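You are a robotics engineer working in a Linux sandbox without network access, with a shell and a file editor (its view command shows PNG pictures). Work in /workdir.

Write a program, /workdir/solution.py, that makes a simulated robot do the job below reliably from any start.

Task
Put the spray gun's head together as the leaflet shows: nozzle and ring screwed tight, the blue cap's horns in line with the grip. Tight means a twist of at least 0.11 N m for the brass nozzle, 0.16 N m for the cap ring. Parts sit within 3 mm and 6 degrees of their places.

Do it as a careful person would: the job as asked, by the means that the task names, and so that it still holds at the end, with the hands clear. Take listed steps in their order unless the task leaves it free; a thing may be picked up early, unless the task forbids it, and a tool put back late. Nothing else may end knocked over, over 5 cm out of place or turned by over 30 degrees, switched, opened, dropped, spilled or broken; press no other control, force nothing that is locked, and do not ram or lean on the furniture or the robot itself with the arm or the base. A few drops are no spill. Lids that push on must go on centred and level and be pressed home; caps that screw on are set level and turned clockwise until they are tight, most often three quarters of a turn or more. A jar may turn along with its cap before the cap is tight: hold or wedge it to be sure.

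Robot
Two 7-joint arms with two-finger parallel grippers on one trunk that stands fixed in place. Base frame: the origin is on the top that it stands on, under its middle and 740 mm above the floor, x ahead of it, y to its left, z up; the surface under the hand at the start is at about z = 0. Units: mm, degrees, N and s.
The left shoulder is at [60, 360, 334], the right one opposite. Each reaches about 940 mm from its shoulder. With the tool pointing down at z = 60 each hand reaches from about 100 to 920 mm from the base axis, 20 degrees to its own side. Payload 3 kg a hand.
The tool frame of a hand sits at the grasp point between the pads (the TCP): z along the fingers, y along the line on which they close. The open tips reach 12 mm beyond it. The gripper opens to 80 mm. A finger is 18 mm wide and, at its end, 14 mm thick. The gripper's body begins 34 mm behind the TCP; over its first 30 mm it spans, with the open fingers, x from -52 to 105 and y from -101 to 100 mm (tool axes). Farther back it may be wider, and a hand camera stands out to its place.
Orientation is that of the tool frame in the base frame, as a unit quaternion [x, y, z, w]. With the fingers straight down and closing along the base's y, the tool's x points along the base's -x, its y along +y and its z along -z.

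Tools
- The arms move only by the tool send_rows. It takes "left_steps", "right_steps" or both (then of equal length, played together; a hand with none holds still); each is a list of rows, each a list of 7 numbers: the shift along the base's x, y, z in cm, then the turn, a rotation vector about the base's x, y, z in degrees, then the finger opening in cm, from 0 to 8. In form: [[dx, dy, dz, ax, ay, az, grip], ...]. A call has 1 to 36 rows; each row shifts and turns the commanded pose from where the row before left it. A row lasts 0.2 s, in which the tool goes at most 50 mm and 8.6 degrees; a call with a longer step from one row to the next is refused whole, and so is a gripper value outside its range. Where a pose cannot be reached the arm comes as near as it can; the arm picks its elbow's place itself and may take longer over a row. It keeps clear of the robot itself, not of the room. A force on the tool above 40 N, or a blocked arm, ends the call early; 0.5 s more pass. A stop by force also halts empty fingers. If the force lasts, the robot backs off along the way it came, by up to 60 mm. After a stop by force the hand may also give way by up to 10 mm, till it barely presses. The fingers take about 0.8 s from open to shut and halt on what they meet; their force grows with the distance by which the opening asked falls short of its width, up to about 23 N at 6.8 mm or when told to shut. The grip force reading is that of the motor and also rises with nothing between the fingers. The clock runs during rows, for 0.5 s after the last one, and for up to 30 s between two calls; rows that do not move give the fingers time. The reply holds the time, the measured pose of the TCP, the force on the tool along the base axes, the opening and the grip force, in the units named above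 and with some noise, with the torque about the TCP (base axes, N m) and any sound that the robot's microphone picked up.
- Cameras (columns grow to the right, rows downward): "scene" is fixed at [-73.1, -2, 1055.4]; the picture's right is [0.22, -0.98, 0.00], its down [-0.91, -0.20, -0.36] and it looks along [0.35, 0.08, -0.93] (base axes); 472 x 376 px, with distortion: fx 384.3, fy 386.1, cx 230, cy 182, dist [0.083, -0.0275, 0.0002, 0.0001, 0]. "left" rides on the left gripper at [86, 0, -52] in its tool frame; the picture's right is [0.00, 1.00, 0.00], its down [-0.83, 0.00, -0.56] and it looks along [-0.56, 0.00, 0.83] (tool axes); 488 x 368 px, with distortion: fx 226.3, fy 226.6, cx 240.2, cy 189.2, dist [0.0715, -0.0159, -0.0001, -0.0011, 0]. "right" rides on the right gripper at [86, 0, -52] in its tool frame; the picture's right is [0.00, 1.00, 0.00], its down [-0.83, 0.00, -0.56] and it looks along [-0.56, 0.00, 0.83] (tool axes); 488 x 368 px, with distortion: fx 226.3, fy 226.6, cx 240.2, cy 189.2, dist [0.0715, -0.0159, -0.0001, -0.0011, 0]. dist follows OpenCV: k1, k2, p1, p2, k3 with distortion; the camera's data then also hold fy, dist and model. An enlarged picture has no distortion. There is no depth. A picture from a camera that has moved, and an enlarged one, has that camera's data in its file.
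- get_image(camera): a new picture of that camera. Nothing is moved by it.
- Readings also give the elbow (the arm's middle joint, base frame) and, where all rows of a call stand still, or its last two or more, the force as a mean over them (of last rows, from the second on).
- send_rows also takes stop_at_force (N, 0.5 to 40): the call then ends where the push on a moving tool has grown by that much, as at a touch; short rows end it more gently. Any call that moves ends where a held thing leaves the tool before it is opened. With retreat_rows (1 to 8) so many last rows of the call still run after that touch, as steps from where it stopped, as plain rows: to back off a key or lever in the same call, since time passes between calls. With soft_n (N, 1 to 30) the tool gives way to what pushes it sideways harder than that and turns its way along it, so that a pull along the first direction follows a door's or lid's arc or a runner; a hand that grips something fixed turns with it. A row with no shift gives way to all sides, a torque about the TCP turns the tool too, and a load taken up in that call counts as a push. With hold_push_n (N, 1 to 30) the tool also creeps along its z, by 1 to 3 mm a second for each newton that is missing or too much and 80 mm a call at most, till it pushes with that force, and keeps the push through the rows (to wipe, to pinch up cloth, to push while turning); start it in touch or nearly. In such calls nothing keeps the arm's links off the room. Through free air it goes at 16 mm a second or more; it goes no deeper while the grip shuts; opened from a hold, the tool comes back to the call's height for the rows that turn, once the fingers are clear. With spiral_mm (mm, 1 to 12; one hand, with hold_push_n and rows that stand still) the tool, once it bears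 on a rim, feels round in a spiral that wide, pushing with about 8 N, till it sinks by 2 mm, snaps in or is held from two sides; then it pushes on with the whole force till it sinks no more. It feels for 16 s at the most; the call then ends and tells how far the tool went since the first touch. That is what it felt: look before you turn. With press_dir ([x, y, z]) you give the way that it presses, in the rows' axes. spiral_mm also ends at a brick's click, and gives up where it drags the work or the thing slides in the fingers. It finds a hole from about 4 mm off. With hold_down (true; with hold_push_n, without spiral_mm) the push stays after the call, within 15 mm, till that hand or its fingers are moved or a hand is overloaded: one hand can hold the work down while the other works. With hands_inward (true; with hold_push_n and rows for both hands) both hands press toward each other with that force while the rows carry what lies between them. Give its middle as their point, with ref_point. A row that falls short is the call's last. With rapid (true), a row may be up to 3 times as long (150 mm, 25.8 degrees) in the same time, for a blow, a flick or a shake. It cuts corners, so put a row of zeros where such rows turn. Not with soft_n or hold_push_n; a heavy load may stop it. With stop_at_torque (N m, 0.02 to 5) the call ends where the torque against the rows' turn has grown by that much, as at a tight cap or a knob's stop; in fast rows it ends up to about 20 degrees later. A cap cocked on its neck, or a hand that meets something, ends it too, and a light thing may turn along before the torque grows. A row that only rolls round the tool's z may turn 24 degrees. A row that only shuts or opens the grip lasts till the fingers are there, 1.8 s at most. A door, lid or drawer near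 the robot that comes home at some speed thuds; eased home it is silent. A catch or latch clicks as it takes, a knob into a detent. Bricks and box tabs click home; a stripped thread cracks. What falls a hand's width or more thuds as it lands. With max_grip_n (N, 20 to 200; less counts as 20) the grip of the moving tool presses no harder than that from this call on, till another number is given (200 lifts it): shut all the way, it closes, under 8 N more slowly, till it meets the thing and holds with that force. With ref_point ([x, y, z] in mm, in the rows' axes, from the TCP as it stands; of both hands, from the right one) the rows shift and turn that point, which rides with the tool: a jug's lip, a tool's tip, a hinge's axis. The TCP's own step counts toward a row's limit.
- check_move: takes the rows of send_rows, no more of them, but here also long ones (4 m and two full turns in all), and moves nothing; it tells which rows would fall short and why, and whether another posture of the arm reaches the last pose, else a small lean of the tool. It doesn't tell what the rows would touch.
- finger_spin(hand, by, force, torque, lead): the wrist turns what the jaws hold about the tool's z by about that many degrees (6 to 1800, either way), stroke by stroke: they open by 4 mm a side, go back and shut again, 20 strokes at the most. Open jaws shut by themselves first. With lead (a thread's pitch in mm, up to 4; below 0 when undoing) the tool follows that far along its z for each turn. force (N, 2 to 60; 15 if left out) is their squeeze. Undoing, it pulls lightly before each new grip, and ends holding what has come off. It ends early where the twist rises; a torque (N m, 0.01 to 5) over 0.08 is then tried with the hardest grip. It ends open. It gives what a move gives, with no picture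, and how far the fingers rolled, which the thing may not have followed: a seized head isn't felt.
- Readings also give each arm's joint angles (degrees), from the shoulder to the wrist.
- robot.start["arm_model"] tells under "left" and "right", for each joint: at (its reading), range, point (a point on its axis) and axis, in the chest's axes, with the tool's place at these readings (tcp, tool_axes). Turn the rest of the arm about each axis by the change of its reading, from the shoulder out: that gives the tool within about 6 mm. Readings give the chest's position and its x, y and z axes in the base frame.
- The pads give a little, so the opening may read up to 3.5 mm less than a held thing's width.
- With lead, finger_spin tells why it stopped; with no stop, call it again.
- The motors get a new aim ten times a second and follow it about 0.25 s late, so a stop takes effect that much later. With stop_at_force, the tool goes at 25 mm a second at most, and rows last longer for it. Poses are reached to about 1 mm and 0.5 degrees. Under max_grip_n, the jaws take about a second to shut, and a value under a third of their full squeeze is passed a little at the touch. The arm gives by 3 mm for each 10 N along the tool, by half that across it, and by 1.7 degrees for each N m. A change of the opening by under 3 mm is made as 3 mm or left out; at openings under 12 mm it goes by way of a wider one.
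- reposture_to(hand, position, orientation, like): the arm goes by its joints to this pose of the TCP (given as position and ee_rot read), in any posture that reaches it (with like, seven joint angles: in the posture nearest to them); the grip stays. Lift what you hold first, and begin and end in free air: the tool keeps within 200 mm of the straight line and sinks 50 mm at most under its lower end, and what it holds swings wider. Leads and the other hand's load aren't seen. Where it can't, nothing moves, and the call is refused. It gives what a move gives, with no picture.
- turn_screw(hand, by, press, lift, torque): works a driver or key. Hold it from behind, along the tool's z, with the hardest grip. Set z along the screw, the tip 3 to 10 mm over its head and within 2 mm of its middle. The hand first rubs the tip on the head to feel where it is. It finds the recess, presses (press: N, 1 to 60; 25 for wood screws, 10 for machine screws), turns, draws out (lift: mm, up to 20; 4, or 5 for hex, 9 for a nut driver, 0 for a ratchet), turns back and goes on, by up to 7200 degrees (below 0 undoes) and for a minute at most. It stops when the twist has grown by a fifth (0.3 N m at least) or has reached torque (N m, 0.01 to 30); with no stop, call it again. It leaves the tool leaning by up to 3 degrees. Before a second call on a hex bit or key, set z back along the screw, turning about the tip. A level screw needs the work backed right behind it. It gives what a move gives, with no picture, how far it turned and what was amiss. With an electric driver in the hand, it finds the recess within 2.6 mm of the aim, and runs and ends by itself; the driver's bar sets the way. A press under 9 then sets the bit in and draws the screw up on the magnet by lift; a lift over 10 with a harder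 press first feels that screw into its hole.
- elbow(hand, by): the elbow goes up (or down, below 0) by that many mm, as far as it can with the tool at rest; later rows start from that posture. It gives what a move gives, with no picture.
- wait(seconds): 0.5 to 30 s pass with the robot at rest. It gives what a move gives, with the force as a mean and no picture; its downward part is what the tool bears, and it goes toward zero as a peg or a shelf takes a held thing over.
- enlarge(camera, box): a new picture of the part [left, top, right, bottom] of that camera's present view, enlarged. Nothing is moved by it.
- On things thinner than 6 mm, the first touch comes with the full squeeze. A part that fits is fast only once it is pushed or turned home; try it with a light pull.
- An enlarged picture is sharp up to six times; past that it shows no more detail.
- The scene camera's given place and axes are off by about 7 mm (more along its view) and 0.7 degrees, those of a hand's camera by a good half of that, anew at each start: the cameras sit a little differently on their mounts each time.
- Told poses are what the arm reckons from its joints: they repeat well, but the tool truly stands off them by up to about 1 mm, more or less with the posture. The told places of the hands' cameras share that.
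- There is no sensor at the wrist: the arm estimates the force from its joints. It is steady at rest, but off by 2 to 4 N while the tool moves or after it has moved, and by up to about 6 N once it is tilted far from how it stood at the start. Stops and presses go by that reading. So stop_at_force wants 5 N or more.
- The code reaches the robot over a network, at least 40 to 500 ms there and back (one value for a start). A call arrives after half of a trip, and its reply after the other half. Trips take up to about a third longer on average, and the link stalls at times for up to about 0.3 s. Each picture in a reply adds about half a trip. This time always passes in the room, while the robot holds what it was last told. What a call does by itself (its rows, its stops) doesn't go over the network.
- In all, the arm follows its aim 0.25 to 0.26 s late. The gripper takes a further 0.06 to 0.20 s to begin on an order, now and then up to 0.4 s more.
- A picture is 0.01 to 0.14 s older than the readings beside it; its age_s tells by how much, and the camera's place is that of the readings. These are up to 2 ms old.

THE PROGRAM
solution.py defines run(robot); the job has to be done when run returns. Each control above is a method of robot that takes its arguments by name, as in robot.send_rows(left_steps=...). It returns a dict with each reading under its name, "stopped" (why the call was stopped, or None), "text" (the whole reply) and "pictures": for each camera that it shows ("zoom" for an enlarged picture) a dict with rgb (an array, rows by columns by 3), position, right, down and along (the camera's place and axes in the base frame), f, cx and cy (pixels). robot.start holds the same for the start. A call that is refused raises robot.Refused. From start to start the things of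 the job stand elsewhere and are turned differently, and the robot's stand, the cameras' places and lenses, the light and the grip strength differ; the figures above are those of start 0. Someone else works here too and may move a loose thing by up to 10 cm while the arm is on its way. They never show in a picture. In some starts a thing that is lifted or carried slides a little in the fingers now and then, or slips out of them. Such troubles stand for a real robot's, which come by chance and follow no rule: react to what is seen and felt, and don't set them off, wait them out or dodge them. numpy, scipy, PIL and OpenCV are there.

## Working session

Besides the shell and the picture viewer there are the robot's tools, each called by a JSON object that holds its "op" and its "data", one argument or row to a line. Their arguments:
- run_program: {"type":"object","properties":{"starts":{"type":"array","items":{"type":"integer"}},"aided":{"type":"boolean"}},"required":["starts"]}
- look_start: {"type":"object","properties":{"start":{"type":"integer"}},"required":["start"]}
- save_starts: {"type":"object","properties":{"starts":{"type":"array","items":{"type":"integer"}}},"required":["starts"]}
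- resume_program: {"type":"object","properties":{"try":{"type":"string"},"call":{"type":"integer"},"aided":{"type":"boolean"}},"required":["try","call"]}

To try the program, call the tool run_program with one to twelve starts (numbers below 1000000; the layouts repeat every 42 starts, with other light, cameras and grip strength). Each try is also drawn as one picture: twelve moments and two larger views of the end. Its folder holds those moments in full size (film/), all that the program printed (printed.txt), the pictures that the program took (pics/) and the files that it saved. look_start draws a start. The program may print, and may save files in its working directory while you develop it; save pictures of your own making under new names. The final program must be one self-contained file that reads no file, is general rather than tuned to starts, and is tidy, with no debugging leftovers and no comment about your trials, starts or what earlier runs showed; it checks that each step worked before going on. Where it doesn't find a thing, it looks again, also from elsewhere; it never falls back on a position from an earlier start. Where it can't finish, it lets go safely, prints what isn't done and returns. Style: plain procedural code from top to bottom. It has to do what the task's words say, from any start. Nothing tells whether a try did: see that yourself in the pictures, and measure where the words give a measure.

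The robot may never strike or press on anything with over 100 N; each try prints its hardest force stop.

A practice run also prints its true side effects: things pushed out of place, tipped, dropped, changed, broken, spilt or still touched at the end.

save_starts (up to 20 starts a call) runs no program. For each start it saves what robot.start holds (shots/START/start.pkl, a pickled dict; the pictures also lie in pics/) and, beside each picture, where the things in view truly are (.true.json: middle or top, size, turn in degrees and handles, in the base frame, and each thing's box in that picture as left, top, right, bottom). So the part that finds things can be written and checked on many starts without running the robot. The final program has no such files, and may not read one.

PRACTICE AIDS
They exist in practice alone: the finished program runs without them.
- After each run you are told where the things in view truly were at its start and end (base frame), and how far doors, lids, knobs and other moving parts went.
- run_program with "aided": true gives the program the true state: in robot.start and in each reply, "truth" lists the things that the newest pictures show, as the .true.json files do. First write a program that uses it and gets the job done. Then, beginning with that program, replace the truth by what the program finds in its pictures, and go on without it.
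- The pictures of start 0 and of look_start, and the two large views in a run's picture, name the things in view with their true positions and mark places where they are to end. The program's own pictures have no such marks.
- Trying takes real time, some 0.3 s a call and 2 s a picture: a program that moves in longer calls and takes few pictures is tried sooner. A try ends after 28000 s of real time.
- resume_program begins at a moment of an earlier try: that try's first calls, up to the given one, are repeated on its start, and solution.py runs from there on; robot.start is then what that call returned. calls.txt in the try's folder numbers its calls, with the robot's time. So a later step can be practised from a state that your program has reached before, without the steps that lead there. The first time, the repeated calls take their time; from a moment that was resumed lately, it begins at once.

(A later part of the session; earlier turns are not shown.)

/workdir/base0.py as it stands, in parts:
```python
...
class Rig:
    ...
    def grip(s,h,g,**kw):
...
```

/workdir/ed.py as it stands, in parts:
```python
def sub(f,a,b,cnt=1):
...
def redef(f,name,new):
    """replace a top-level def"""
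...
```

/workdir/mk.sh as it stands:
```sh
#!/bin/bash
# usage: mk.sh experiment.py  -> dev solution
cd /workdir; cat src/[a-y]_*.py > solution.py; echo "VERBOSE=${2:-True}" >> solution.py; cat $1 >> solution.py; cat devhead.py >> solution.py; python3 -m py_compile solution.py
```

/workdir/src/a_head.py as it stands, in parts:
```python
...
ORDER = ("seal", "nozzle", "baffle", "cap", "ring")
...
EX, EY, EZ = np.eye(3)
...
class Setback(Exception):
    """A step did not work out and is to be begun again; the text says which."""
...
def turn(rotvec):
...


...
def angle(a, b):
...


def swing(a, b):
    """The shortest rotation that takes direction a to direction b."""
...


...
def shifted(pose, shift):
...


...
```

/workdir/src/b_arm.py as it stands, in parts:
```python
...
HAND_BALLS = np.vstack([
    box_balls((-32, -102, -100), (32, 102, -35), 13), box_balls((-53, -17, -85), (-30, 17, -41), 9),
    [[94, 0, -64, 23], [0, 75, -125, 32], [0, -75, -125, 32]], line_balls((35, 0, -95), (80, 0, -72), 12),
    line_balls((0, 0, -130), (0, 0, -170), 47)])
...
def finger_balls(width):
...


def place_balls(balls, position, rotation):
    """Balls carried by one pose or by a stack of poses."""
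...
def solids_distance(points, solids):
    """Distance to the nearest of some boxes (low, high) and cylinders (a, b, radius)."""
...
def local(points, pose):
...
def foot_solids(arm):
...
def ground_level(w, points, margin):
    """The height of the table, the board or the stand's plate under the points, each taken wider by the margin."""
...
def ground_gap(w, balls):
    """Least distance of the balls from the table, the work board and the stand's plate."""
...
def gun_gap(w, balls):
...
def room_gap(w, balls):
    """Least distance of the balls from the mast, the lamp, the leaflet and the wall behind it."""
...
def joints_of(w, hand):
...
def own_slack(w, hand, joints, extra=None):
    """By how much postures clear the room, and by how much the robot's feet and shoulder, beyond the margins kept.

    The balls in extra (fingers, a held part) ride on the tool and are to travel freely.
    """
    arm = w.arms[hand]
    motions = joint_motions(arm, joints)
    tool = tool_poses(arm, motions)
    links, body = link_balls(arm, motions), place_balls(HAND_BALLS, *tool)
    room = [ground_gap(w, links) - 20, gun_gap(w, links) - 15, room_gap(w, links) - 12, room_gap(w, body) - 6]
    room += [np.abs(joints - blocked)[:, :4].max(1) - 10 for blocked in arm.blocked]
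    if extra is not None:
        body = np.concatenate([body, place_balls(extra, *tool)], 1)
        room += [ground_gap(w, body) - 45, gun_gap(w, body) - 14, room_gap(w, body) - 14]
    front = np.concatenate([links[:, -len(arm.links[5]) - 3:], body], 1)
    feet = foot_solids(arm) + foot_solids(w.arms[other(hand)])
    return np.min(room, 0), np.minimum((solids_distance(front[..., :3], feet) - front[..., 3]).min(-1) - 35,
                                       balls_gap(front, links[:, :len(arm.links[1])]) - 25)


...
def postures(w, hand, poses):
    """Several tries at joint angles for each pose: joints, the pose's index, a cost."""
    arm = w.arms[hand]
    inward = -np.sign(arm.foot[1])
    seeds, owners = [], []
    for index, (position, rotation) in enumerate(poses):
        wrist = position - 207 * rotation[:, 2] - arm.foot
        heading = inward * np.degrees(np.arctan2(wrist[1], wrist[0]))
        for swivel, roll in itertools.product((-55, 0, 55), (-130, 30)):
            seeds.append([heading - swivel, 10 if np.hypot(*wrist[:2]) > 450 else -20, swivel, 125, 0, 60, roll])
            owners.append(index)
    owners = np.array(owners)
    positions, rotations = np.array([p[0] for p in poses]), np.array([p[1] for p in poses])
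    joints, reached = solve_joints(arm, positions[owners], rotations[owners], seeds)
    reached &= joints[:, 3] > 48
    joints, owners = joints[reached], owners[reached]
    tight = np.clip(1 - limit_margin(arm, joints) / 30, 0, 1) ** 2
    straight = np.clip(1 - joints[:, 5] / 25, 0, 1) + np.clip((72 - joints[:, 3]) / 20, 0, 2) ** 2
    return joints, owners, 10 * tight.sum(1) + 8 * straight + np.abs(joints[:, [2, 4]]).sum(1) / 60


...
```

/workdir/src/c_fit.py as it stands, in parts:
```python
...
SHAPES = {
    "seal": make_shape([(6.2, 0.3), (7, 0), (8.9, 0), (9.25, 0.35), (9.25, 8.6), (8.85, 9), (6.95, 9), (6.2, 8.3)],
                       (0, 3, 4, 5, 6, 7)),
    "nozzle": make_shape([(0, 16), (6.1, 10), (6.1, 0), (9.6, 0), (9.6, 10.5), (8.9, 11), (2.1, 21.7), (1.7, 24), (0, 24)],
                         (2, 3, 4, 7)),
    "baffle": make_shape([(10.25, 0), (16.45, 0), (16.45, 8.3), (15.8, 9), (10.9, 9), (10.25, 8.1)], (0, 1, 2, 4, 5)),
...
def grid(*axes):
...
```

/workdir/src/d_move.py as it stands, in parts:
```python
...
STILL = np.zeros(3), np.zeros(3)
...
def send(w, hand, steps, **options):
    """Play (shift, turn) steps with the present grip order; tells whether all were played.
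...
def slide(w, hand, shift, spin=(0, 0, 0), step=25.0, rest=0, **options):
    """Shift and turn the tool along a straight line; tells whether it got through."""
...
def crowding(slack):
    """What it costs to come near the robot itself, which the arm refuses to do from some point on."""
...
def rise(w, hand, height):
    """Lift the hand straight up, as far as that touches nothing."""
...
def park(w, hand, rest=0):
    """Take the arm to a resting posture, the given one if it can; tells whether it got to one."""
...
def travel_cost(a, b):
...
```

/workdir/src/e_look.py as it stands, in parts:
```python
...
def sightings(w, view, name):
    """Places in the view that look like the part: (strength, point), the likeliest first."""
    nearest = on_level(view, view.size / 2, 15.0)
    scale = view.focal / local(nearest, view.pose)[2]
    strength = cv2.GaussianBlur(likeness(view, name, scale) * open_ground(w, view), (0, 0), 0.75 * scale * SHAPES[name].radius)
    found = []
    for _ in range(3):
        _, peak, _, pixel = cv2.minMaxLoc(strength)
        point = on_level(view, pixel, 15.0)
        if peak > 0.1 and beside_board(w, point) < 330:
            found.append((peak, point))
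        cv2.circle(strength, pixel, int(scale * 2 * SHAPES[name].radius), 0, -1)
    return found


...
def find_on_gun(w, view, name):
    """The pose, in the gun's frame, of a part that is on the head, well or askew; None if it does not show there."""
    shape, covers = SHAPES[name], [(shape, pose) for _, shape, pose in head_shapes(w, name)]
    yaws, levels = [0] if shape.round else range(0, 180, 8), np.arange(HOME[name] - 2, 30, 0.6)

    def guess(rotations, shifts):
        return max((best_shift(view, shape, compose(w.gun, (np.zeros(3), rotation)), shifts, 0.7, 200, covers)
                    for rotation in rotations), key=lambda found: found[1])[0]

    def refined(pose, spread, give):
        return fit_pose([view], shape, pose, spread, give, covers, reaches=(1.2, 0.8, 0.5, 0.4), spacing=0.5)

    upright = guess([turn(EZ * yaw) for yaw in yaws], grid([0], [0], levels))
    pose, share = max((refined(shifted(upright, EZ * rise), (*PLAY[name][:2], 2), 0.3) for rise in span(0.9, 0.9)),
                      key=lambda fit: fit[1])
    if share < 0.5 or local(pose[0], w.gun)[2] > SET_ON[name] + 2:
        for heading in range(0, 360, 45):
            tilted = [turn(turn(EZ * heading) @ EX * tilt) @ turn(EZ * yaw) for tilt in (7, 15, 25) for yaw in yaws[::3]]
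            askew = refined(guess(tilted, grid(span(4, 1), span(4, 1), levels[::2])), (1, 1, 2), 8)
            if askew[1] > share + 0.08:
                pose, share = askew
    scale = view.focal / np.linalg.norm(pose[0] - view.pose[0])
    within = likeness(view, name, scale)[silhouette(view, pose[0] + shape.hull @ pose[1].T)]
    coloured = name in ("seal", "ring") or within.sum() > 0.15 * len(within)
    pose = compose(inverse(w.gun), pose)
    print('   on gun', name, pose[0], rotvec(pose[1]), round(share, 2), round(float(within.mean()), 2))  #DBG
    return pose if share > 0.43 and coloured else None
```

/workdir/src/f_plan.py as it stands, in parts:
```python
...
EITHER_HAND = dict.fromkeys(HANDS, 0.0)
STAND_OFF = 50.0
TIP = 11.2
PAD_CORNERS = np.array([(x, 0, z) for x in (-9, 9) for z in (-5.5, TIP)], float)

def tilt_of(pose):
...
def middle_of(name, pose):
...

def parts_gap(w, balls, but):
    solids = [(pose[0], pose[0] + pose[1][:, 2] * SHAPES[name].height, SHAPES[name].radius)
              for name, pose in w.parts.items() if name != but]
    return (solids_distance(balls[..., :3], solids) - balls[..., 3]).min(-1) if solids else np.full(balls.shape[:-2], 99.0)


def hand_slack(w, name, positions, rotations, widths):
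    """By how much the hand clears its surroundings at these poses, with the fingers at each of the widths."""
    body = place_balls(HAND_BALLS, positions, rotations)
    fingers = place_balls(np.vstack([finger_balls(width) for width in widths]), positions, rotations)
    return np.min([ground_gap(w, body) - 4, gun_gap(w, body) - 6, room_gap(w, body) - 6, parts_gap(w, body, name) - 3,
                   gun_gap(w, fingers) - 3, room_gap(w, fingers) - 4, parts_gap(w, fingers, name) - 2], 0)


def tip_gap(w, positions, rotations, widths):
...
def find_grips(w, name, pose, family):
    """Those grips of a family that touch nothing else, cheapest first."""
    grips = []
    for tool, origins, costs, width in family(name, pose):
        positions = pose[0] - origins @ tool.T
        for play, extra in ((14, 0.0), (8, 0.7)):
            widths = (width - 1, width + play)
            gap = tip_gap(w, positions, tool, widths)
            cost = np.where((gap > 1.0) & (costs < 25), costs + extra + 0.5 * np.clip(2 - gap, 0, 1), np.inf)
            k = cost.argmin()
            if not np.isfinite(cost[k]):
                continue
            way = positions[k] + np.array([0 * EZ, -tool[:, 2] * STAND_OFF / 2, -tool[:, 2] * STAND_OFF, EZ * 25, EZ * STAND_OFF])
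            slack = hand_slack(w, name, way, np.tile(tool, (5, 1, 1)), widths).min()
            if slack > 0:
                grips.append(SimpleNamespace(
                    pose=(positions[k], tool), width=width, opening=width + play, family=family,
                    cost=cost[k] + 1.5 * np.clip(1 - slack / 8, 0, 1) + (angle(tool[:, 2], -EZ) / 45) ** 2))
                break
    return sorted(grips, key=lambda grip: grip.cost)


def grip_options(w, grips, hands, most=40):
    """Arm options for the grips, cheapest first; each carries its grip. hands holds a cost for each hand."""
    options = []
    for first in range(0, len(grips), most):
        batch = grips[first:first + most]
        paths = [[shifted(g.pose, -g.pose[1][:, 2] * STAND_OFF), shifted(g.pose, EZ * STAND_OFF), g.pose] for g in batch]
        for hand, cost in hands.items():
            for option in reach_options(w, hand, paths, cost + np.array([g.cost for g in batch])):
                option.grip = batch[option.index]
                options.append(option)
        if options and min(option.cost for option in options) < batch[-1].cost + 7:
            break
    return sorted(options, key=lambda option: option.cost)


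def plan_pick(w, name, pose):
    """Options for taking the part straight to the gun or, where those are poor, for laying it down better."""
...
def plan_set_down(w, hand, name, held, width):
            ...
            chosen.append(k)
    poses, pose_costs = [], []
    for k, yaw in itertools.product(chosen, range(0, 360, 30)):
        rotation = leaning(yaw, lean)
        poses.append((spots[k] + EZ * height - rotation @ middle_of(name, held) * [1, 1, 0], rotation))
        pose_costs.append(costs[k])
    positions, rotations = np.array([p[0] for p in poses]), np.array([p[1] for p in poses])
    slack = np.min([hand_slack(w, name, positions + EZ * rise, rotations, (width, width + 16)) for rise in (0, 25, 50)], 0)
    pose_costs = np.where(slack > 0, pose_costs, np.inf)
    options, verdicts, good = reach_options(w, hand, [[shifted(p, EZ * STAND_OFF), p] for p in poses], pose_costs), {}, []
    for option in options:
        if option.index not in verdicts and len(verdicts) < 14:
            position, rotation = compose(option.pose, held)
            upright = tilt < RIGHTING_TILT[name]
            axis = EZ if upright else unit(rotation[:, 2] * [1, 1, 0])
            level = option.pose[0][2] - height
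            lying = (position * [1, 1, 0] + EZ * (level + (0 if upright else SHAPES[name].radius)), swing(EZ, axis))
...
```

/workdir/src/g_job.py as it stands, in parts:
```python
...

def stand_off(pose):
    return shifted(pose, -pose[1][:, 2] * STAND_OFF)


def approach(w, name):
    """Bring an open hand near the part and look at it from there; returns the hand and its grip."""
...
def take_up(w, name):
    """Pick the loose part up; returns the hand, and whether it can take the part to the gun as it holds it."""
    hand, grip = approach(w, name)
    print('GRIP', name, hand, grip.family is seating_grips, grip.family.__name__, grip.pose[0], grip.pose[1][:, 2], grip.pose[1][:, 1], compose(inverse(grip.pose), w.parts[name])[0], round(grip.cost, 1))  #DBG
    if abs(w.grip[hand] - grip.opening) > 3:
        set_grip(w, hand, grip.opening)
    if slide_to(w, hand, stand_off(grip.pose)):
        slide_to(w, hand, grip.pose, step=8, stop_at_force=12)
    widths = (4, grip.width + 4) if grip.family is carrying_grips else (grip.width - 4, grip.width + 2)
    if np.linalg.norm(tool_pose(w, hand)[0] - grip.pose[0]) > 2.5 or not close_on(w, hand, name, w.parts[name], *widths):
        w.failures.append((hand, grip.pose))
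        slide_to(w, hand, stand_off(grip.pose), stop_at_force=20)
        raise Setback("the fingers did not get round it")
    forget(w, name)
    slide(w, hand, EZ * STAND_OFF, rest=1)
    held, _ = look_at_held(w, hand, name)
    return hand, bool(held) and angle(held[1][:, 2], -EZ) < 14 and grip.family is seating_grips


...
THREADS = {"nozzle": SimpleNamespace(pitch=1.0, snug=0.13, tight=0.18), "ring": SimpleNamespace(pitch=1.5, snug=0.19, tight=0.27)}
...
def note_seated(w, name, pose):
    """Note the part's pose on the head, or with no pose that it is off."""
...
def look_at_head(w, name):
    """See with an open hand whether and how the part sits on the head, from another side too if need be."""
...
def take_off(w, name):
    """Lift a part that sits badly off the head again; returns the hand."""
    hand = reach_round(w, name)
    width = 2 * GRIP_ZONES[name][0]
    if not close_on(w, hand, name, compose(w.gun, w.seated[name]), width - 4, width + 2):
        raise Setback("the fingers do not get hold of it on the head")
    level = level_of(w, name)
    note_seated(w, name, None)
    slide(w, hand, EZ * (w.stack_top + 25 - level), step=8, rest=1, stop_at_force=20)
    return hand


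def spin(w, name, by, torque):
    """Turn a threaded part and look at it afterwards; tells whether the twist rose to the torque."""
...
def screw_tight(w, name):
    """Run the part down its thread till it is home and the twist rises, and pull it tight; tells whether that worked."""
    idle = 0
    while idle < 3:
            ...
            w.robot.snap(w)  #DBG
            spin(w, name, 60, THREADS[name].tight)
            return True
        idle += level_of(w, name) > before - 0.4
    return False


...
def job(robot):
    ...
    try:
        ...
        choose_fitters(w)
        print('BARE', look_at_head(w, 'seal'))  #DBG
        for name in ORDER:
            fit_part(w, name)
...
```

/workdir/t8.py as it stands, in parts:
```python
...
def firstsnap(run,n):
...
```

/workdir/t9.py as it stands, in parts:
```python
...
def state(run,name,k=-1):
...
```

```bash
cd /workdir && cp -r src src_029 && cat > p1.py <<'EOF'
from ed import *
sub('g_job.py',"        print('BARE', look_at_head(w, 'seal'))  #DBG\n","")
sub('f_plan.py',"STAND_OFF = 50.0\n","STAND_OFF = 50.0\nLIFT = 15.0\n")
redef('f_plan.py','hand_slack','''
def hand_slack(w, name, positions, rotations, widths):
    """By how much the hand clears its surroundings at these poses, with the fingers at each of the widths."""
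    body = place_balls(HAND_BALLS, positions, rotations)
    fingers = place_balls(np.vstack([finger_balls(width) for width in widths]), positions, rotations)
    return np.min([ground_gap(w, body) - 2.5, gun_gap(w, body) - 2.5, room_gap(w, body) - 2.5, parts_gap(w, body, name) - 2,
                   gun_gap(w, fingers) - 2, room_gap(w, fingers) - 2, parts_gap(w, fingers, name) - 1.5], 0)
''')
sub('f_plan.py','''            way = positions[k] + np.array([0 * EZ, -tool[:, 2] * STAND_OFF / 2, -tool[:, 2] * STAND_OFF, EZ * 25, EZ * STAND_OFF])
            slack = hand_slack(w, name, way, np.tile(tool, (5, 1, 1)), widths).min()
            if slack > 0:
                grips.append(SimpleNamespace(
                    pose=(positions[k], tool), width=width, opening=width + play, family=family,
                    cost=cost[k] + 1.5 * np.clip(1 - slack / 8, 0, 1) + (angle(tool[:, 2], -EZ) / 45) ** 2))
''','''            way = positions[k] + grid([0, LIFT], np.linspace(0, STAND_OFF, 3)) @ [EZ, -tool[:, 2]]
            slack = hand_slack(w, name, way, tool, widths).min()
            if slack > 0:
                risk = 1.5 * max(1 - slack / 11, 0) + 6 * max(1 - slack / 3.5, 0) + (angle(tool[:, 2], -EZ) / 45) ** 2
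                grips.append(SimpleNamespace(pose=(positions[k], tool), width=width, opening=width + play, family=family,
                                             cost=cost[k] + risk))
''')
sub('f_plan.py','''[[shifted(g.pose, -g.pose[1][:, 2] * STAND_OFF), shifted(g.pose, EZ * STAND_OFF), g.pose] for g in batch]''',
 '''[[stand_off(g.pose), shifted(stand_off(g.pose), EZ * LIFT), g.pose] for g in batch]''')
sub('g_job.py','''def stand_off(pose):
    return shifted(pose, -pose[1][:, 2] * STAND_OFF)


''','')
sub('f_plan.py','''def parts_gap(''','''def stand_off(pose):
    return shifted(pose, -pose[1][:, 2] * STAND_OFF)


def parts_gap(''')
sub('f_plan.py','np.where(slack > 0, pose_costs, np.inf)','np.where(slack > 3, pose_costs, np.inf)')
sub('g_job.py','''    slide(w, hand, EZ * STAND_OFF, rest=1)
    held, _ = look_at_held''','''    send(w, hand, [(EZ * LIFT, STILL[1])] + [(-grip.pose[1][:, 2] * STAND_OFF / 3, STILL[1])] * 3 + [STILL])
    held, _ = look_at_held''')
sub('b_arm.py',"room_gap(w, links) - 12, room_gap(w, body) - 6]","room_gap(w, links) - 12, room_gap(w, body) - 8]")
sub('b_arm.py',"[:, :4].max(1) - 10 for","[:, :4].max(1) - 15 for")
sub('b_arm.py',"np.clip(1 - joints[:, 5] / 25, 0, 1)","np.clip(1 - joints[:, 5] / 25, 0, 2)")
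sub('d_move.py','''    cost = cost + rest_cost + costs[owners] + crowding(own) + np.where(room > 0, 2 * np.clip(1 - room / 20, 0, 1), np.inf) \\
        + travel_cost(stack[:, 0], joints_of(w, hand))
''','''    risk = crowding(own) + np.where(room > -6, 2 * np.clip(1 - room / 20, 0, 1) - np.minimum(room, 0), np.inf)
    cost = cost + rest_cost + costs[owners] + risk + travel_cost(stack[:, 0], joints_of(w, hand))
''')
sub('e_look.py',"if askew[1] > share + 0.08:","if askew[1] > max(share + 0.08, 0.5):")
sub('g_job.py','''        raise Setback("the fingers do not get hold of it on the head")
''','''        rise(w, hand, 70)
        park(w, hand)
        note_seated(w, name, None)
        raise Setback("the fingers do not get hold of it on the head")
''')
sub('g_job.py','''            spin(w, name, 60, THREADS[name].tight)
            return True
''','''            for _ in range(3):
                if spin(w, name, 90, THREADS[name].tight):
                    break
            return True
''')
EOF
python3 p1.py && cat > t13.py <<'EOF'
from t9 import *
cases=[(state('028_start21','seal'),'seal'),(firstsnap('029_start4',227),'ring'),(firstsnap('029_start41',187),'ring'),(state('028_start18','nozzle'),'nozzle'),(state('028_start18','cap'),'cap'),(state('028_start7','cap'),'cap')]
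for w,name in cases:
    w.failures=[]
    if name not in w.parts: print('no',name); continue
    t=time.time(); opts=plan_pick(w,name,w.parts[name]); print('==',name,middle_of(name,w.parts[name]),len(opts),'%.1fs'%(time.time()-t),w.fitters)
    for o in opts[:4]: print('  ',o.hand,o.grip.family.__name__,'%.1f %.1f'%(o.cost,o.grip.cost),'z',o.pose[1][:,2],'y',o.pose[1][:,1],'w%.1f'%o.grip.width,o.joints.round(),'axis in tool',o.pose[1].T@w.parts[name][1][:,2])
EOF
python3 t13.py
```

```text
== seal [210.88 329.72   9.87] 12 4.1s {'left': np.float64(3.8735535765619833), 'right': np.float64(0.0)}
   left turning_grips 31.2 7.3 z [-0.58 -0.26 -0.77] y [-0.19  0.97 -0.18] w18.6 [ 22.   4. -25. 169.  20.  47. -15.] axis in tool [ 0.99 -0.   -0.16]
   left turning_grips 31.2 7.3 z [-0.58 -0.26 -0.77] y [-0.19  0.97 -0.18] w18.6 [ 34.   4. -36. 169.  21.  48. -16.] axis in tool [ 0.99 -0.   -0.16]
   left turning_grips 33.3 7.3 z [-0.58 -0.26 -0.77] y [-0.19  0.97 -0.18] w18.6 [-96. -27. 105. 166.  48.  62. -36.] axis in tool [ 0.99 -0.   -0.16]
   left turning_grips 34.3 7.3 z [-0.58 -0.26 -0.77] y [-0.19  0.97 -0.18] w18.6 [  90.  -18. -106.  169.  -13.   46.    9.] axis in tool [ 0.99 -0.   -0.16]
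== ring [403.57  43.93  19.59] 6 6.5s {'left': np.float64(2.8394430156983717), 'right': np.float64(0.0)}
   right seating_grips 15.3 6.9 z [ 0.1  -0.03 -0.99] y [-0.26 -0.97  0.  ] w44.4 [ 22.  25.  26. 131. -36.  28. -87.] axis in tool [ 0.1   0.   -0.99]
   right seating_grips 15.9 6.9 z [ 0.1  -0.03 -0.99] y [-0.26 -0.97  0.  ] w44.4 [ -5.  38.  54. 128. -60.  41. -72.] axis in tool [ 0.1   0.   -0.99]
   right seating_grips 16.1 6.9 z [ 0.1  -0.03 -0.99] y [-0.26 -0.97  0.  ] w44.4 [ 34.  23.  15. 132. -27.  25. -93.] axis in tool [ 0.1   0.   -0.99]
   right seating_grips 16.9 6.9 z [ 0.1  -0.03 -0.99] y [-0.26 -0.97  0.  ] w44.4 [  57.   22.   -7.  133.   -8.   23. -106.] axis in tool [ 0.1   0.   -0.99]
== ring [107.73 -72.77  17.51] 19 6.1s {'left': np.float64(0.728197238637134), 'right': np.float64(0.0)}
   left turning_grips 15.6 2.8 z [ 0.12  0.22 -0.97] y [-0.68 -0.69 -0.24] w44.4 [  89.   17.   -3.  139.  -12.   37. -127.] axis in tool [-0.31 -0.   -0.95]
   left turning_grips 15.8 2.8 z [ 0.12  0.22 -0.97] y [-0.68 -0.69 -0.24] w44.4 [  70.   18.   16.  138.  -21.   38. -121.] axis in tool [-0.31 -0.   -0.95]
   left turning_grips 16.4 2.8 z [ 0.12  0.22 -0.97] y [-0.68 -0.69 -0.24] w44.4 [  49.   22.   36.  137.  -33.   42. -113.] axis in tool [-0.31 -0.   -0.95]
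   left turning_grips 16.5 2.1 z [ 0.24  0.1  -0.97] y [-0.68 -0.69 -0.24] w44.4 [  75.   16.   12.  142.  -34.   32. -108.] axis in tool [-0.16 -0.   -0.99]
== nozzle [400.25  99.43  18.45] 423 5.7s {'left': np.float64(0.7785391123735302), 'right': np.float64(0.0)}
   right carrying_grips 28.9 11.7 z [-0.42 -0.11 -0.9 ] y [-0.26  0.97  0.  ] w26.5 [46. 40.  3. 98. 13. 65. 25.] axis in tool [-0.42  0.88 -0.22]
   right carrying_grips 29.1 11.7 z [-0.42 -0.11 -0.9 ] y [-0.26  0.97  0.  ] w26.5 [31. 42. 19. 98.  1. 64. 32.] axis in tool [-0.42  0.88 -0.22]
   right carrying_grips 29.4 12.2 z [-0.06 -0.22 -0.97] y [ 0.25  0.94 -0.22] w26.0 [ 61.  33.  -5. 110.  -2.  50.  72.] axis in tool [ 0.03  0.97 -0.24]
   right carrying_grips 29.5 11.7 z [-0.42 -0.11 -0.9 ] y [-0.26  0.97  0.  ] w26.5 [ 62.  42. -16.  97.  26.  68.  17.] axis in tool [-0.42  0.88 -0.22]
== cap [482.04 120.49  13.76] 202 1.3s {'left': np.float64(0.7785391123735302), 'right': np.float64(0.0)}
   right turning_grips 25.2 14.4 z [ 0.15 -0.19 -0.97] y [-0.09  0.97 -0.21] w27.0 [ 57.  39.  -4. 102. -16.  44.  59.] axis in tool [-0.97 -0.    0.23]
   right turning_grips 25.2 14.4 z [ 0.15 -0.19 -0.97] y [-0.09  0.97 -0.21] w27.0 [ 59.  39.  -8. 102. -13.  43.  57.] axis in tool [-0.97 -0.    0.23]
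   right turning_grips 25.4 14.8 z [ 0.23 -0.18 -0.96] y [-0.09  0.97 -0.21] w27.0 [ 63.  38. -10. 105. -17.  39.  62.] axis in tool [-0.95 -0.    0.31]
   right turning_grips 25.5 14.2 z [ 0.13  0.01 -0.99] y [-0.07  1.    0.  ] w27.0 [ 56.  35.  -6. 112.  -5.  27.  51.] axis in tool [-0.97 -0.    0.23]
== cap [ 302.78 -317.24   13.76] 127 0.9s {'left': np.float64(0.832177382228596), 'right': np.float64(0.0)}
   right turning_grips 17.4 3.2 z [-0.08  0.72 -0.69] y [0.99 0.11 0.  ] w27.0 [  1.  11. -19. 163.  63.  52.   6.] axis in tool [-0.76  0.   -0.65]
   right turning_grips 18.1 5.3 z [-0.24  0.7  -0.67] y [ 0.97  0.13 -0.21] w27.0 [ -4.  12. -13. 159.  50.  55.  23.] axis in tool [-0.76  0.   -0.65]
   right turning_grips 18.2 3.4 z [-0.07  0.66 -0.75] y [0.99 0.11 0.  ] w27.0 [  5.   7. -19. 166.  64.  47.   8.] axis in tool [-0.81 -0.   -0.59]
   right turning_grips 18.6 3.9 z [-0.24  0.45 -0.86] y [-0.97 -0.13  0.21] w27.0 [  12.    2.  -16.  166.   45.   38. -141.] axis in tool [ 0.92 -0.   -0.38]
```

```bash
cd /workdir && ./mk.sh e0.py False && cat > mc.py <<'EOF'
from t9 import *
import sys
rng=np.random.default_rng(int(sys.argv[1]))
runs=[d.split('/')[-1] for d in glob.glob('runs/029_*')]
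W={}
for r in runs:
    try: W[r]=state(r,'ring',0)
    except Exception as e: print('skip',r,e)
for it in range(int(sys.argv[2])):
    r=rng.choice(sorted(W)); w=SimpleNamespace(**vars(W[r])); w.parts=dict(w.parts)
    name=rng.choice(sorted(w.parts)); k=ORDER.index(name)
    w.parts={n:p for n,p in w.parts.items() if ORDER.index(n)>=k}
    w.stack_top,w.stack_radius=[(27,6),(27,9.3),(33,9.6),(33,16.5),(45,16.5)][k]
    p,R=w.parts[name]; a=rng.uniform(0,360); d=rng.uniform(50,100)
    R=turn(EZ*rng.uniform(-30,30))@R
    if 6<tilt_of((p,R))<60: R=swing(R[:,2],EZ)@R
    p=p+turn(EZ*a)@EX*d
    hull=p+SHAPES[name].hull@R.T
    g=ground_level(w,hull,0)
    if np.ptp(g)>0 or g.max()>10: continue
    p=p+EZ*(g.max()-hull[:,2].min()); hull=p+SHAPES[name].hull@R.T
    b=np.c_[hull,np.zeros(len(hull))]
    if min(gun_gap(w,b),room_gap(w,b),parts_gap(w,b,name),min(solids_distance(hull,foot_solids(x)).min() for x in w.arms.values()))<8: continue
    w.parts[name]=(p,R); t=time.time()
    o=plan_pick(w,name,(p,R)); m=middle_of(name,(p,R))
    print(r,name,m.round(),'gun',local(m,w.gun)[:2].round(),'leaf',local(m,w.leaflet)[0].round(),'foot',round(min(np.linalg.norm((m-x.foot)[:2]) for x in w.arms.values())),'->',(o[0].grip.family.__name__,round(o[0].cost),len(o)) if o else 'NONE','%.0fs'%(time.time()-t),flush=True)
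EOF
(OMP_NUM_THREADS=1 OPENBLAS_NUM_THREADS=1 nice python3 mc.py 1 700 > mc1.txt 2>&1 &) ; sleep 20; cat mc1.txt
```

```text
029_start35 nozzle [ 496. -282.   10.] gun [ 185. -278.] leaf -8.0 foot 443 -> ('turning_grips', 26, 165) 2s
029_start41 cap [ 332. -313.   18.] gun [ 123. -307.] leaf -55.0 foot 276 -> ('seating_grips', 5, 50) 1s
029_start7 baffle [239. 332.   5.] gun [-70. 337.] leaf -263.0 foot 181 -> ('turning_grips', 15, 305) 5s
029_start10 ring [ 289. -184.   20.] gun [ -20. -179.] leaf -203.0 foot 289 -> ('seating_grips', 7, 39) 1s
029_start4 seal [188. 205.   5.] gun [-122.  110.] leaf -260.0 foot 201 -> ('seating_grips', 8, 138) 1s
029_start30 ring [ 344. -361.   11.] gun [  34. -356.] leaf -145.0 foot 284 -> ('seating_grips', 9, 149) 1s
029_start30 baffle [370. 229.  14.] gun [ 60. 234.] leaf -133.0 foot 336 -> ('seating_grips', 2, 364) 1s
029_start30 ring [ 378. -345.   11.] gun [  68. -340.] leaf -115.0 foot 319 -> ('seating_grips', 9, 327) 1s
029_start24 seal [  83. -203.    5.] gun [-175.  154.] leaf -337.0 foot 159 -> ('turning_grips', 16, 238) 5s
029_start6 baffle [253. 223.  14.] gun [ 42. 229.] leaf -139.0 foot 237 -> ('seating_grips', 5, 152) 1s
029_start19 seal [198. -27.   5.] gun [-113.   29.] leaf -269.0 foot 360 -> ('seating_grips', 9, 50) 0s
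029_start24 seal [ 147. -139.    5.] gun [-111.  218.] leaf -279.0 foot 237 -> ('seating_grips', 6, 63) 0s
029_start24 seal [  88. -161.    5.] gun [-169.  195.] leaf -331.0 foot 201 -> ('seating_grips', 7, 129) 0s
```

{"op": "run_program", "data": {
  "starts": [4,21,5,8,9,11,12,13,14,15,16,17],
  "aided": true
}}

```text
start 4: the program ran to its end; ended at 698 s after 298 calls; force stops 0; side effects: none; picture: runs/030_start4/film.png
truly, at the start (base frame, mm): nozzle seal middle [202.0, 281.0, 5.0], turned -33.0 degrees; air baffle middle [212.0, 57.0, 13.0], turned -158.0 degrees; air cap middle [306.0, -129.0, 27.0], turned 154.0 degrees; brass nozzle middle [187.0, -138.0, 9.0], turned -133.0 degrees; cap ring middle [404.0, 43.0, 20.0], turned 152.0 degrees; spray gun leaflet middle [569.0, 40.0, 133.0], turned -93.0 degrees; spray gun middle [310.0, 113.0, 93.0], turned -90.0 degrees
truly, at the end (base frame, mm): nozzle seal middle [309.0, 95.0, 153.0], turned -78.0 degrees; air baffle middle [309.0, 94.0, 154.0], turned 86.0 degrees; air cap middle [309.0, 94.0, 176.0], turned -91.0 degrees; brass nozzle middle [310.0, 95.0, 170.0], turned 18.0 degrees; cap ring middle [310.0, 95.0, 154.0], turned 52.0 degrees

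start 21: the program ran to its end; ended at 804 s after 415 calls; force stops 0; side effects: none; picture: runs/030_start21/film.png
truly, at the start (base frame, mm): nozzle seal middle [209.0, 330.0, 10.0], turned -164.0 degrees; air baffle middle [286.0, 393.0, 14.0], turned 7.0 degrees; air cap middle [196.0, -100.0, 18.0], turned -84.0 degrees; brass nozzle middle [199.0, -32.0, 9.0], turned 127.0 degrees; cap ring middle [379.0, -15.0, 20.0], turned -143.0 degrees; spray gun leaflet middle [595.0, 161.0, 133.0], turned -86.0 degrees; spray gun middle [310.0, 163.0, 93.0], turned -90.0 degrees; spray gun work board middle [330.0, 150.0, 5.0], turned -90.0 degrees
truly, at the end (base frame, mm): nozzle seal middle [209.0, 330.0, 10.0], turned -164.0 degrees; air baffle middle [286.0, 393.0, 14.0], turned 7.0 degrees; air cap middle [196.0, -100.0, 18.0], turned -84.0 degrees; brass nozzle middle [199.0, -32.0, 9.0], turned 127.0 degrees; cap ring middle [379.0, -15.0, 20.0], turned -143.0 degrees

start 5: the program ran to its end; ended at 617 s after 227 calls; force stops 0; side effects: none; picture: runs/030_start5/film.png
truly, at the start (base frame, mm): nozzle seal middle [253.0, 224.0, 14.0], turned 139.0 degrees; air baffle middle [371.0, 278.0, 14.0], turned 126.0 degrees; air cap middle [196.0, 25.0, 18.0], turned 30.0 degrees; brass nozzle middle [413.0, -215.0, 18.0], turned -18.0 degrees; cap ring middle [225.0, -171.0, 20.0], turned -48.0 degrees; spray gun leaflet middle [598.0, 20.0, 133.0], turned -94.0 degrees
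truly, at the end (base frame, mm): air cap middle [309.0, -4.0, 176.0], turned 91.0 degrees; brass nozzle middle [310.0, -3.0, 170.0], turned 82.0 degrees; cap ring middle [310.0, -3.0, 154.0], turned -40.0 degrees

start 8: the program ran to its end; ended at 583 s after 253 calls; force stops 0; side effects: none; picture: runs/030_start8/film.png
truly, at the start (base frame, mm): nozzle seal middle [162.0, 140.0, 5.0], turned -144.0 degrees; air baffle middle [427.0, 127.0, 14.0], turned -72.0 degrees; air cap middle [216.0, -222.0, 27.0], turned 98.0 degrees; brass nozzle middle [314.0, -178.0, 18.0], turned -45.0 degrees; cap ring middle [398.0, -253.0, 20.0], turned -43.0 degrees; spray gun leaflet middle [567.0, 51.0, 133.0], turned -88.0 degrees
truly, at the end (base frame, mm): nozzle seal middle [310.0, -5.0, 153.0], turned 164.0 degrees; air baffle middle [310.0, -6.0, 154.0], turned -32.0 degrees; air cap middle [311.0, -5.0, 176.0], turned 91.0 degrees; brass nozzle middle [310.0, -5.0, 170.0], turned -180.0 degrees; cap ring middle [310.0, -5.0, 154.0], turned -43.0 degrees

start 9: the program ran to its end; ended at 484 s after 191 calls; force stops 0; side effects: none; picture: runs/030_start9/film.png
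truly, at the start (base frame, mm): nozzle seal middle [235.0, 168.0, 14.0], turned -86.0 degrees; air baffle middle [420.0, 254.0, 14.0], turned -97.0 degrees; air cap middle [316.0, -308.0, 18.0], turned -142.0 degrees; brass nozzle middle [268.0, -224.0, 18.0], turned 14.0 degrees; cap ring middle [404.0, -90.0, 20.0], turned -151.0 degrees; spray gun leaflet middle [576.0, -69.0, 133.0], turned -92.0 degrees; spray gun middle [310.0, 13.0, 93.0], turned -90.0 degrees
truly, at the end (base frame, mm): air baffle middle [310.0, -4.0, 154.0], turned -98.0 degrees; air cap middle [310.0, -5.0, 176.0], turned -91.0 degrees; brass nozzle middle [310.0, -5.0, 170.0], turned 131.0 degrees; cap ring middle [310.0, -5.0, 154.0], turned -109.0 degrees

start 11: the program ran to its end; ended at 875 s after 326 calls; force stops 0; side effects: none; picture: runs/030_start11/film.png
truly, at the start (base frame, mm): nozzle seal middle [177.0, 175.0, 14.0], turned -100.0 degrees; air baffle middle [217.0, 237.0, 11.0], turned -29.0 degrees; air cap middle [293.0, -215.0, 27.0], turned 88.0 degrees; brass nozzle middle [343.0, -347.0, 9.0], turned 138.0 degrees; cap ring middle [217.0, -303.0, 20.0], turned 95.0 degrees; spray gun leaflet middle [536.0, 3.0, 133.0], turned -96.0 degrees; spray gun middle [260.0, -37.0, 93.0], turned -90.0 degrees
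truly, at the end (base frame, mm): air baffle middle [259.0, -54.0, 154.0], turned 104.0 degrees; air cap middle [260.0, -54.0, 176.0], turned 88.0 degrees; brass nozzle middle [260.0, -54.0, 170.0], turned -82.0 degrees; cap ring middle [260.0, -54.0, 154.0], turned 71.0 degrees

start 12: the program ran to its end; ended at 560 s after 204 calls; force stops 0; side effects: none; picture: runs/030_start12/film.png
truly, at the start (base frame, mm): air baffle middle [382.0, 276.0, 14.0], turned 174.0 degrees; air cap middle [202.0, 67.0, 23.0], turned 86.0 degrees; cap ring middle [216.0, -75.0, 20.0], turned 45.0 degrees; spray gun leaflet middle [575.0, -58.0, 133.0], turned -88.0 degrees; spray gun middle [310.0, 13.0, 93.0], turned -90.0 degrees; spray gun work board middle [330.0, 0.0, 5.0], turned -90.0 degrees
truly, at the end (base frame, mm): air cap middle [310.0, -5.0, 176.0], turned 91.0 degrees; brass nozzle middle [310.0, -5.0, 170.0], turned 136.0 degrees; cap ring middle [310.0, -5.0, 154.0], turned 7.0 degrees

start 13: the program ran to its end; ended at 430 s after 183 calls; force stops 0; side effects: none; picture: runs/030_start13/film.png
truly, at the start (base frame, mm): nozzle seal middle [253.0, 175.0, 14.0], turned -4.0 degrees; air baffle middle [363.0, 308.0, 5.0], turned -99.0 degrees; air cap middle [403.0, -135.0, 27.0], turned 61.0 degrees; brass nozzle middle [218.0, -50.0, 18.0], turned -123.0 degrees; cap ring middle [263.0, -292.0, 17.0], turned 20.0 degrees; spray gun leaflet middle [602.0, 12.0, 133.0], turned -93.0 degrees
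truly, at the end (base frame, mm): air cap middle [310.0, -6.0, 176.0], turned 87.0 degrees; brass nozzle middle [310.0, -5.0, 170.0], turned -77.0 degrees; cap ring middle [310.0, -5.0, 154.0], turned 2.0 degrees

start 14: the program ran to its end; ended at 688 s after 259 calls; force stops 0; side effects: none; picture: runs/030_start14/film.png
truly, at the start (base frame, mm): air baffle middle [227.0, 151.0, 14.0], turned -20.0 degrees; air cap middle [230.0, -256.0, 27.0], turned 73.0 degrees; brass nozzle middle [358.0, -311.0, 18.0], turned 135.0 degrees; cap ring middle [410.0, -50.0, 20.0], turned -121.0 degrees; spray gun leaflet middle [573.0, -110.0, 133.0], turned -94.0 degrees; spray gun middle [310.0, -87.0, 93.0], turned -90.0 degrees
truly, at the end (base frame, mm): nozzle seal middle [310.0, -105.0, 153.0], turned 143.0 degrees; air baffle middle [309.0, -105.0, 154.0], turned -56.0 degrees; air cap middle [309.0, -104.0, 176.0], turned 91.0 degrees; brass nozzle middle [309.0, -105.0, 170.0], turned 121.0 degrees; cap ring middle [309.0, -105.0, 154.0], turned -151.0 degrees

start 15: the program ran to its end; ended at 553 s after 223 calls; force stops 0; side effects: none; picture: runs/030_start15/film.png
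truly, at the start (base frame, mm): nozzle seal middle [232.0, 176.0, 14.0], turned -45.0 degrees; air baffle middle [223.0, 248.0, 14.0], turned -150.0 degrees; air cap middle [225.0, -41.0, 27.0], turned -77.0 degrees; brass nozzle middle [330.0, -207.0, 18.0], turned 136.0 degrees; cap ring middle [271.0, -307.0, 11.0], turned -1.0 degrees; spray gun leaflet middle [588.0, -35.0, 133.0], turned -83.0 degrees; spray gun middle [310.0, 13.0, 93.0], turned -90.0 degrees
truly, at the end (base frame, mm): air cap middle [310.0, -6.0, 176.0], turned -91.0 degrees; brass nozzle middle [310.0, -5.0, 170.0], turned 39.0 degrees; cap ring middle [310.0, -5.0, 154.0], turned 70.0 degrees

start 16: the program ran to its end; ended at 715 s after 279 calls; force stops 0; side effects: none; picture: runs/030_start16/film.png
truly, at the start (base frame, mm): nozzle seal middle [85.0, 193.0, 5.0], turned 112.0 degrees; air baffle middle [375.0, 406.0, 5.0], turned -29.0 degrees; air cap middle [259.0, -130.0, 27.0], turned 152.0 degrees; brass nozzle middle [219.0, 175.0, 18.0], turned -19.0 degrees; cap ring middle [302.0, -62.0, 20.0], turned -161.0 degrees; spray gun leaflet middle [617.0, 164.0, 133.0], turned -92.0 degrees; spray gun middle [310.0, 113.0, 93.0], turned -90.0 degrees; spray gun work board middle [330.0, 100.0, 5.0], turned -90.0 degrees
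truly, at the end (base frame, mm): air baffle middle [309.0, 95.0, 154.0], turned 8.0 degrees; air cap middle [309.0, 96.0, 176.0], turned 89.0 degrees; brass nozzle middle [310.0, 96.0, 170.0], turned -60.0 degrees; cap ring middle [310.0, 96.0, 154.0], turned -113.0 degrees

start 17: the program ran to its end; ended at 648 s after 256 calls; force stops 0; side effects: none; picture: runs/030_start17/film.png
truly, at the start (base frame, mm): nozzle seal middle [174.0, 192.0, 14.0], turned -175.0 degrees; air baffle middle [279.0, 216.0, 14.0], turned -112.0 degrees; air cap middle [330.0, -165.0, 27.0], turned -20.0 degrees; brass nozzle middle [235.0, -161.0, 18.0], turned -151.0 degrees; cap ring middle [148.0, -43.0, 16.0], turned -14.0 degrees; spray gun leaflet middle [532.0, -53.0, 133.0], turned -87.0 degrees
truly, at the end (base frame, mm): air cap middle [260.0, -5.0, 176.0], turned 92.0 degrees; brass nozzle middle [260.0, -5.0, 170.0], turned -92.0 degrees; cap ring middle [260.0, -5.0, 154.0], turned 24.0 degrees
```

```bash
cd /workdir && python3 sm.py 030; grep -c . mc1.txt; grep NONE mc1.txt
```

```text
4: seaR* <29 The seal: the fingers did not get round it> seaR* <60 The seal: the fingers did not get round it> seaR* seaR nozL* <141 The nozzle: it is not where it was seen> <157 The nozzle: it is not where it was seen> nozL s1000 s87t s60t bafR capL h-0.6 rinR s1000 s87t s16t h-1.9 OK
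5: seaR @ nozR* nozL @ s960 s135t s22t bafR @ capR @ h0.4 rinL @ s960 s111t s1t h-3.2 s-120 h-3.2 h0.6 s87t s1t h1.2 OK
8: <24 The seal: it is not where it was seen> seaR @ nozL* nozL* nozL @ s940 s174t s2t bafR capL @ h-10.9 h2.9 h-2.0 h1.9 h-1.9 h0.7 rinL s1062t s1t h0.0 OK
9: seaR @ nozL* (52 refused left [ 52 40 28 85 -31 91 -103] own [34 64] 260 partner [19 3] 30) nozL s1083t s2t bafR @ capL h0.3 rinL !!146 <147 The ring: the fingers did not get round it> rinR s1082t s1t h-2.4 OK
11: seaR <42 The nozzle: it is not where it was seen> <56 The nozzle: it is not where it was seen> nozL* [79 ] stopped in row 4 (left hand): the held thing left the tool; the commanded pose is now the measured one ['sto] <80 The nozzle: it has slipped out of the fingers> nozL* nozL @ s990 s136t s90 s12t bafR* [174 38] dq40 stopped (right hand): the held thing left the tool; the commanded pose is now the measured one ['hear] <175 The baffle: it has slipped out of the fingers> bafR* bafR capL* [227  stopped in row 4 (left hand): the held thing left the tool; the commanded pose is now the measured one ['stop] <228 The cap: it has slipped out of the fingers> capL* capL @ h14.4 h-0.2 (279 refused left [ 56 45 22 93 -14 46 -98] own [183 29] 290 partner [115 -2] -20) rinL @ s960 s111t s2t h-1.9 OK
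12: seaR @ nozL* nozL* nozL @ s1083t s90 s90 s2t bafR capR @ h1.6 rinL s1071t s2t h-0.3 OK
13: seaR @ nozR* nozR s1103t s2t bafR capL @ h-0.8 rinL @ s950 s136t s2t h-2.6 OK
14: seaR @ nozL* nozL* nozR @ s1030 s64t s2t bafR <155 The cap: it is not where it was seen> capL* capL @ h2.5 h0.9 rinL s970 s84t s2t h0.8 OK
15: seaR @ nozL* nozL* nozL s950 s184t s2t bafR @ <134 The baffle: it sits askew in the fingers> bafL capL @ h-0.7 rinL s1062t s2t h-1.9 OK
16: seaR @ <53 The nozzle: it is not where it was seen> <64 The nozzle: it is not where it was seen> nozR* nozR* nozR* nozR s1067t s22t (164 refused left [ 98 -14 -121 165 -57 14 -88] own [99 70] 700 partner [395 443] 3950) bafL* bafL capL h0.1 rinL* rinL s970 s88t s2t h-1.5 OK
17: seaR* seaR nozL* nozL* nozR s980 s116t s2t bafR @ capL @ h-0.4 rinL @ s970 s110t s2t h-3.8 s-120 h-3.8 h1.8 s89t s1t h2.8 OK
21: seaL* <28 The seal: the fingers did not get round it> seaL* <52 The seal: the fingers did not get round it> seaR* <82 The seal: the fingers did not get round it> seaL* <108 The seal: the fingers did not get round it> (119 NOROUTE) seaL* <133 The seal: the fingers did not get round it> seaR* <162 The seal: the fingers did not get round it> seaL* <188 The seal: the fingers did not get round it> (208 refused left [-96 7 138 170 150 -25 60] own [106 -18] -180 partner [355 298] 2970) seaL* <213 The seal: the fingers did not get round it> seaL* <237 The seal: the fingers did not get round it> seaL* <260 The seal: the fingers did not get round it> seaR* <288 The seal: the fingers did not get round it> (310 refused left [-120 -8 156 166 156 -21 57] own [49 5] 50 partner [404 311] 3110) seaL* <316 The seal: the fingers did not get round it> seaL* <331 The seal: the fingers did not get round it> !!332 seaR* <362 The seal: the fingers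 did not get round it> seaR* <384 The seal: the fingers did not get round it> seaL* <410 The seal: the fingers did not get round it> <410 Stopping: the seal could not be put on. Not done: seal, nozzle, baffle, cap, ring.>
333
029_start10 nozzle [311. -93.  19.] gun [  2. -88.] leaf -184.0 foot 367 -> NONE 6s
029_start41 ring [ 82. -25.  10.] gun [-128.  -20.] leaf -281.0 foot 335 -> NONE 9s
029_start41 seal [14. 69.  5.] gun [-197.   74.] leaf -342.0 foot 295 -> NONE 14s
029_start10 nozzle [ 322. -117.   19.] gun [  13. -112.] leaf -174.0 foot 357 -> NONE 10s
029_start31 nozzle [ 253. -136.   19.] gun [  -8. -131.] leaf -179.0 foot 295 -> NONE 12s
029_start31 nozzle [ 288. -100.   19.] gun [ 28. -95.] leaf -145.0 foot 346 -> NONE 7s
029_start31 nozzle [ 254. -138.   19.] gun [  -6. -133.] leaf -178.0 foot 295 -> NONE 11s
029_start41 nozzle [220. -86.  19.] gun [ 10. -80.] leaf -161.0 foot 317 -> NONE 7s
029_start4 cap [309. -33.  27.] gun [  -1. -129.] leaf -154.0 foot 410 -> NONE 17s
029_start18 nozzle [486.  80.  10.] gun [176.  86.] leaf -25.0 foot 510 -> NONE 12s
029_start6 ring [ 206. -135.   20.] gun [  -4. -129.] leaf -187.0 foot 269 -> NONE 20s
029_start41 nozzle [250. -85.  19.] gun [ 40. -80.] leaf -134.0 foot 334 -> NONE 12s
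029_start31 nozzle [ 215. -102.   19.] gun [-45. -96.] leaf -209.0 foot 302 -> NONE 8s
029_start4 ring [340. -20.  20.] gun [  30. -116.] leaf -123.0 foot 440 -> NONE 13s
029_start31 nozzle [ 262. -150.   19.] gun [   2. -145.] leaf -172.0 foot 291 -> NONE 8s
029_start31 nozzle [236. -91.  19.] gun [-25. -85.] leaf -191.0 foot 322 -> NONE 10s
029_start19 seal [68. -3.  5.] gun [-242.   53.] leaf -383.0 foot 357 -> NONE 18s
```

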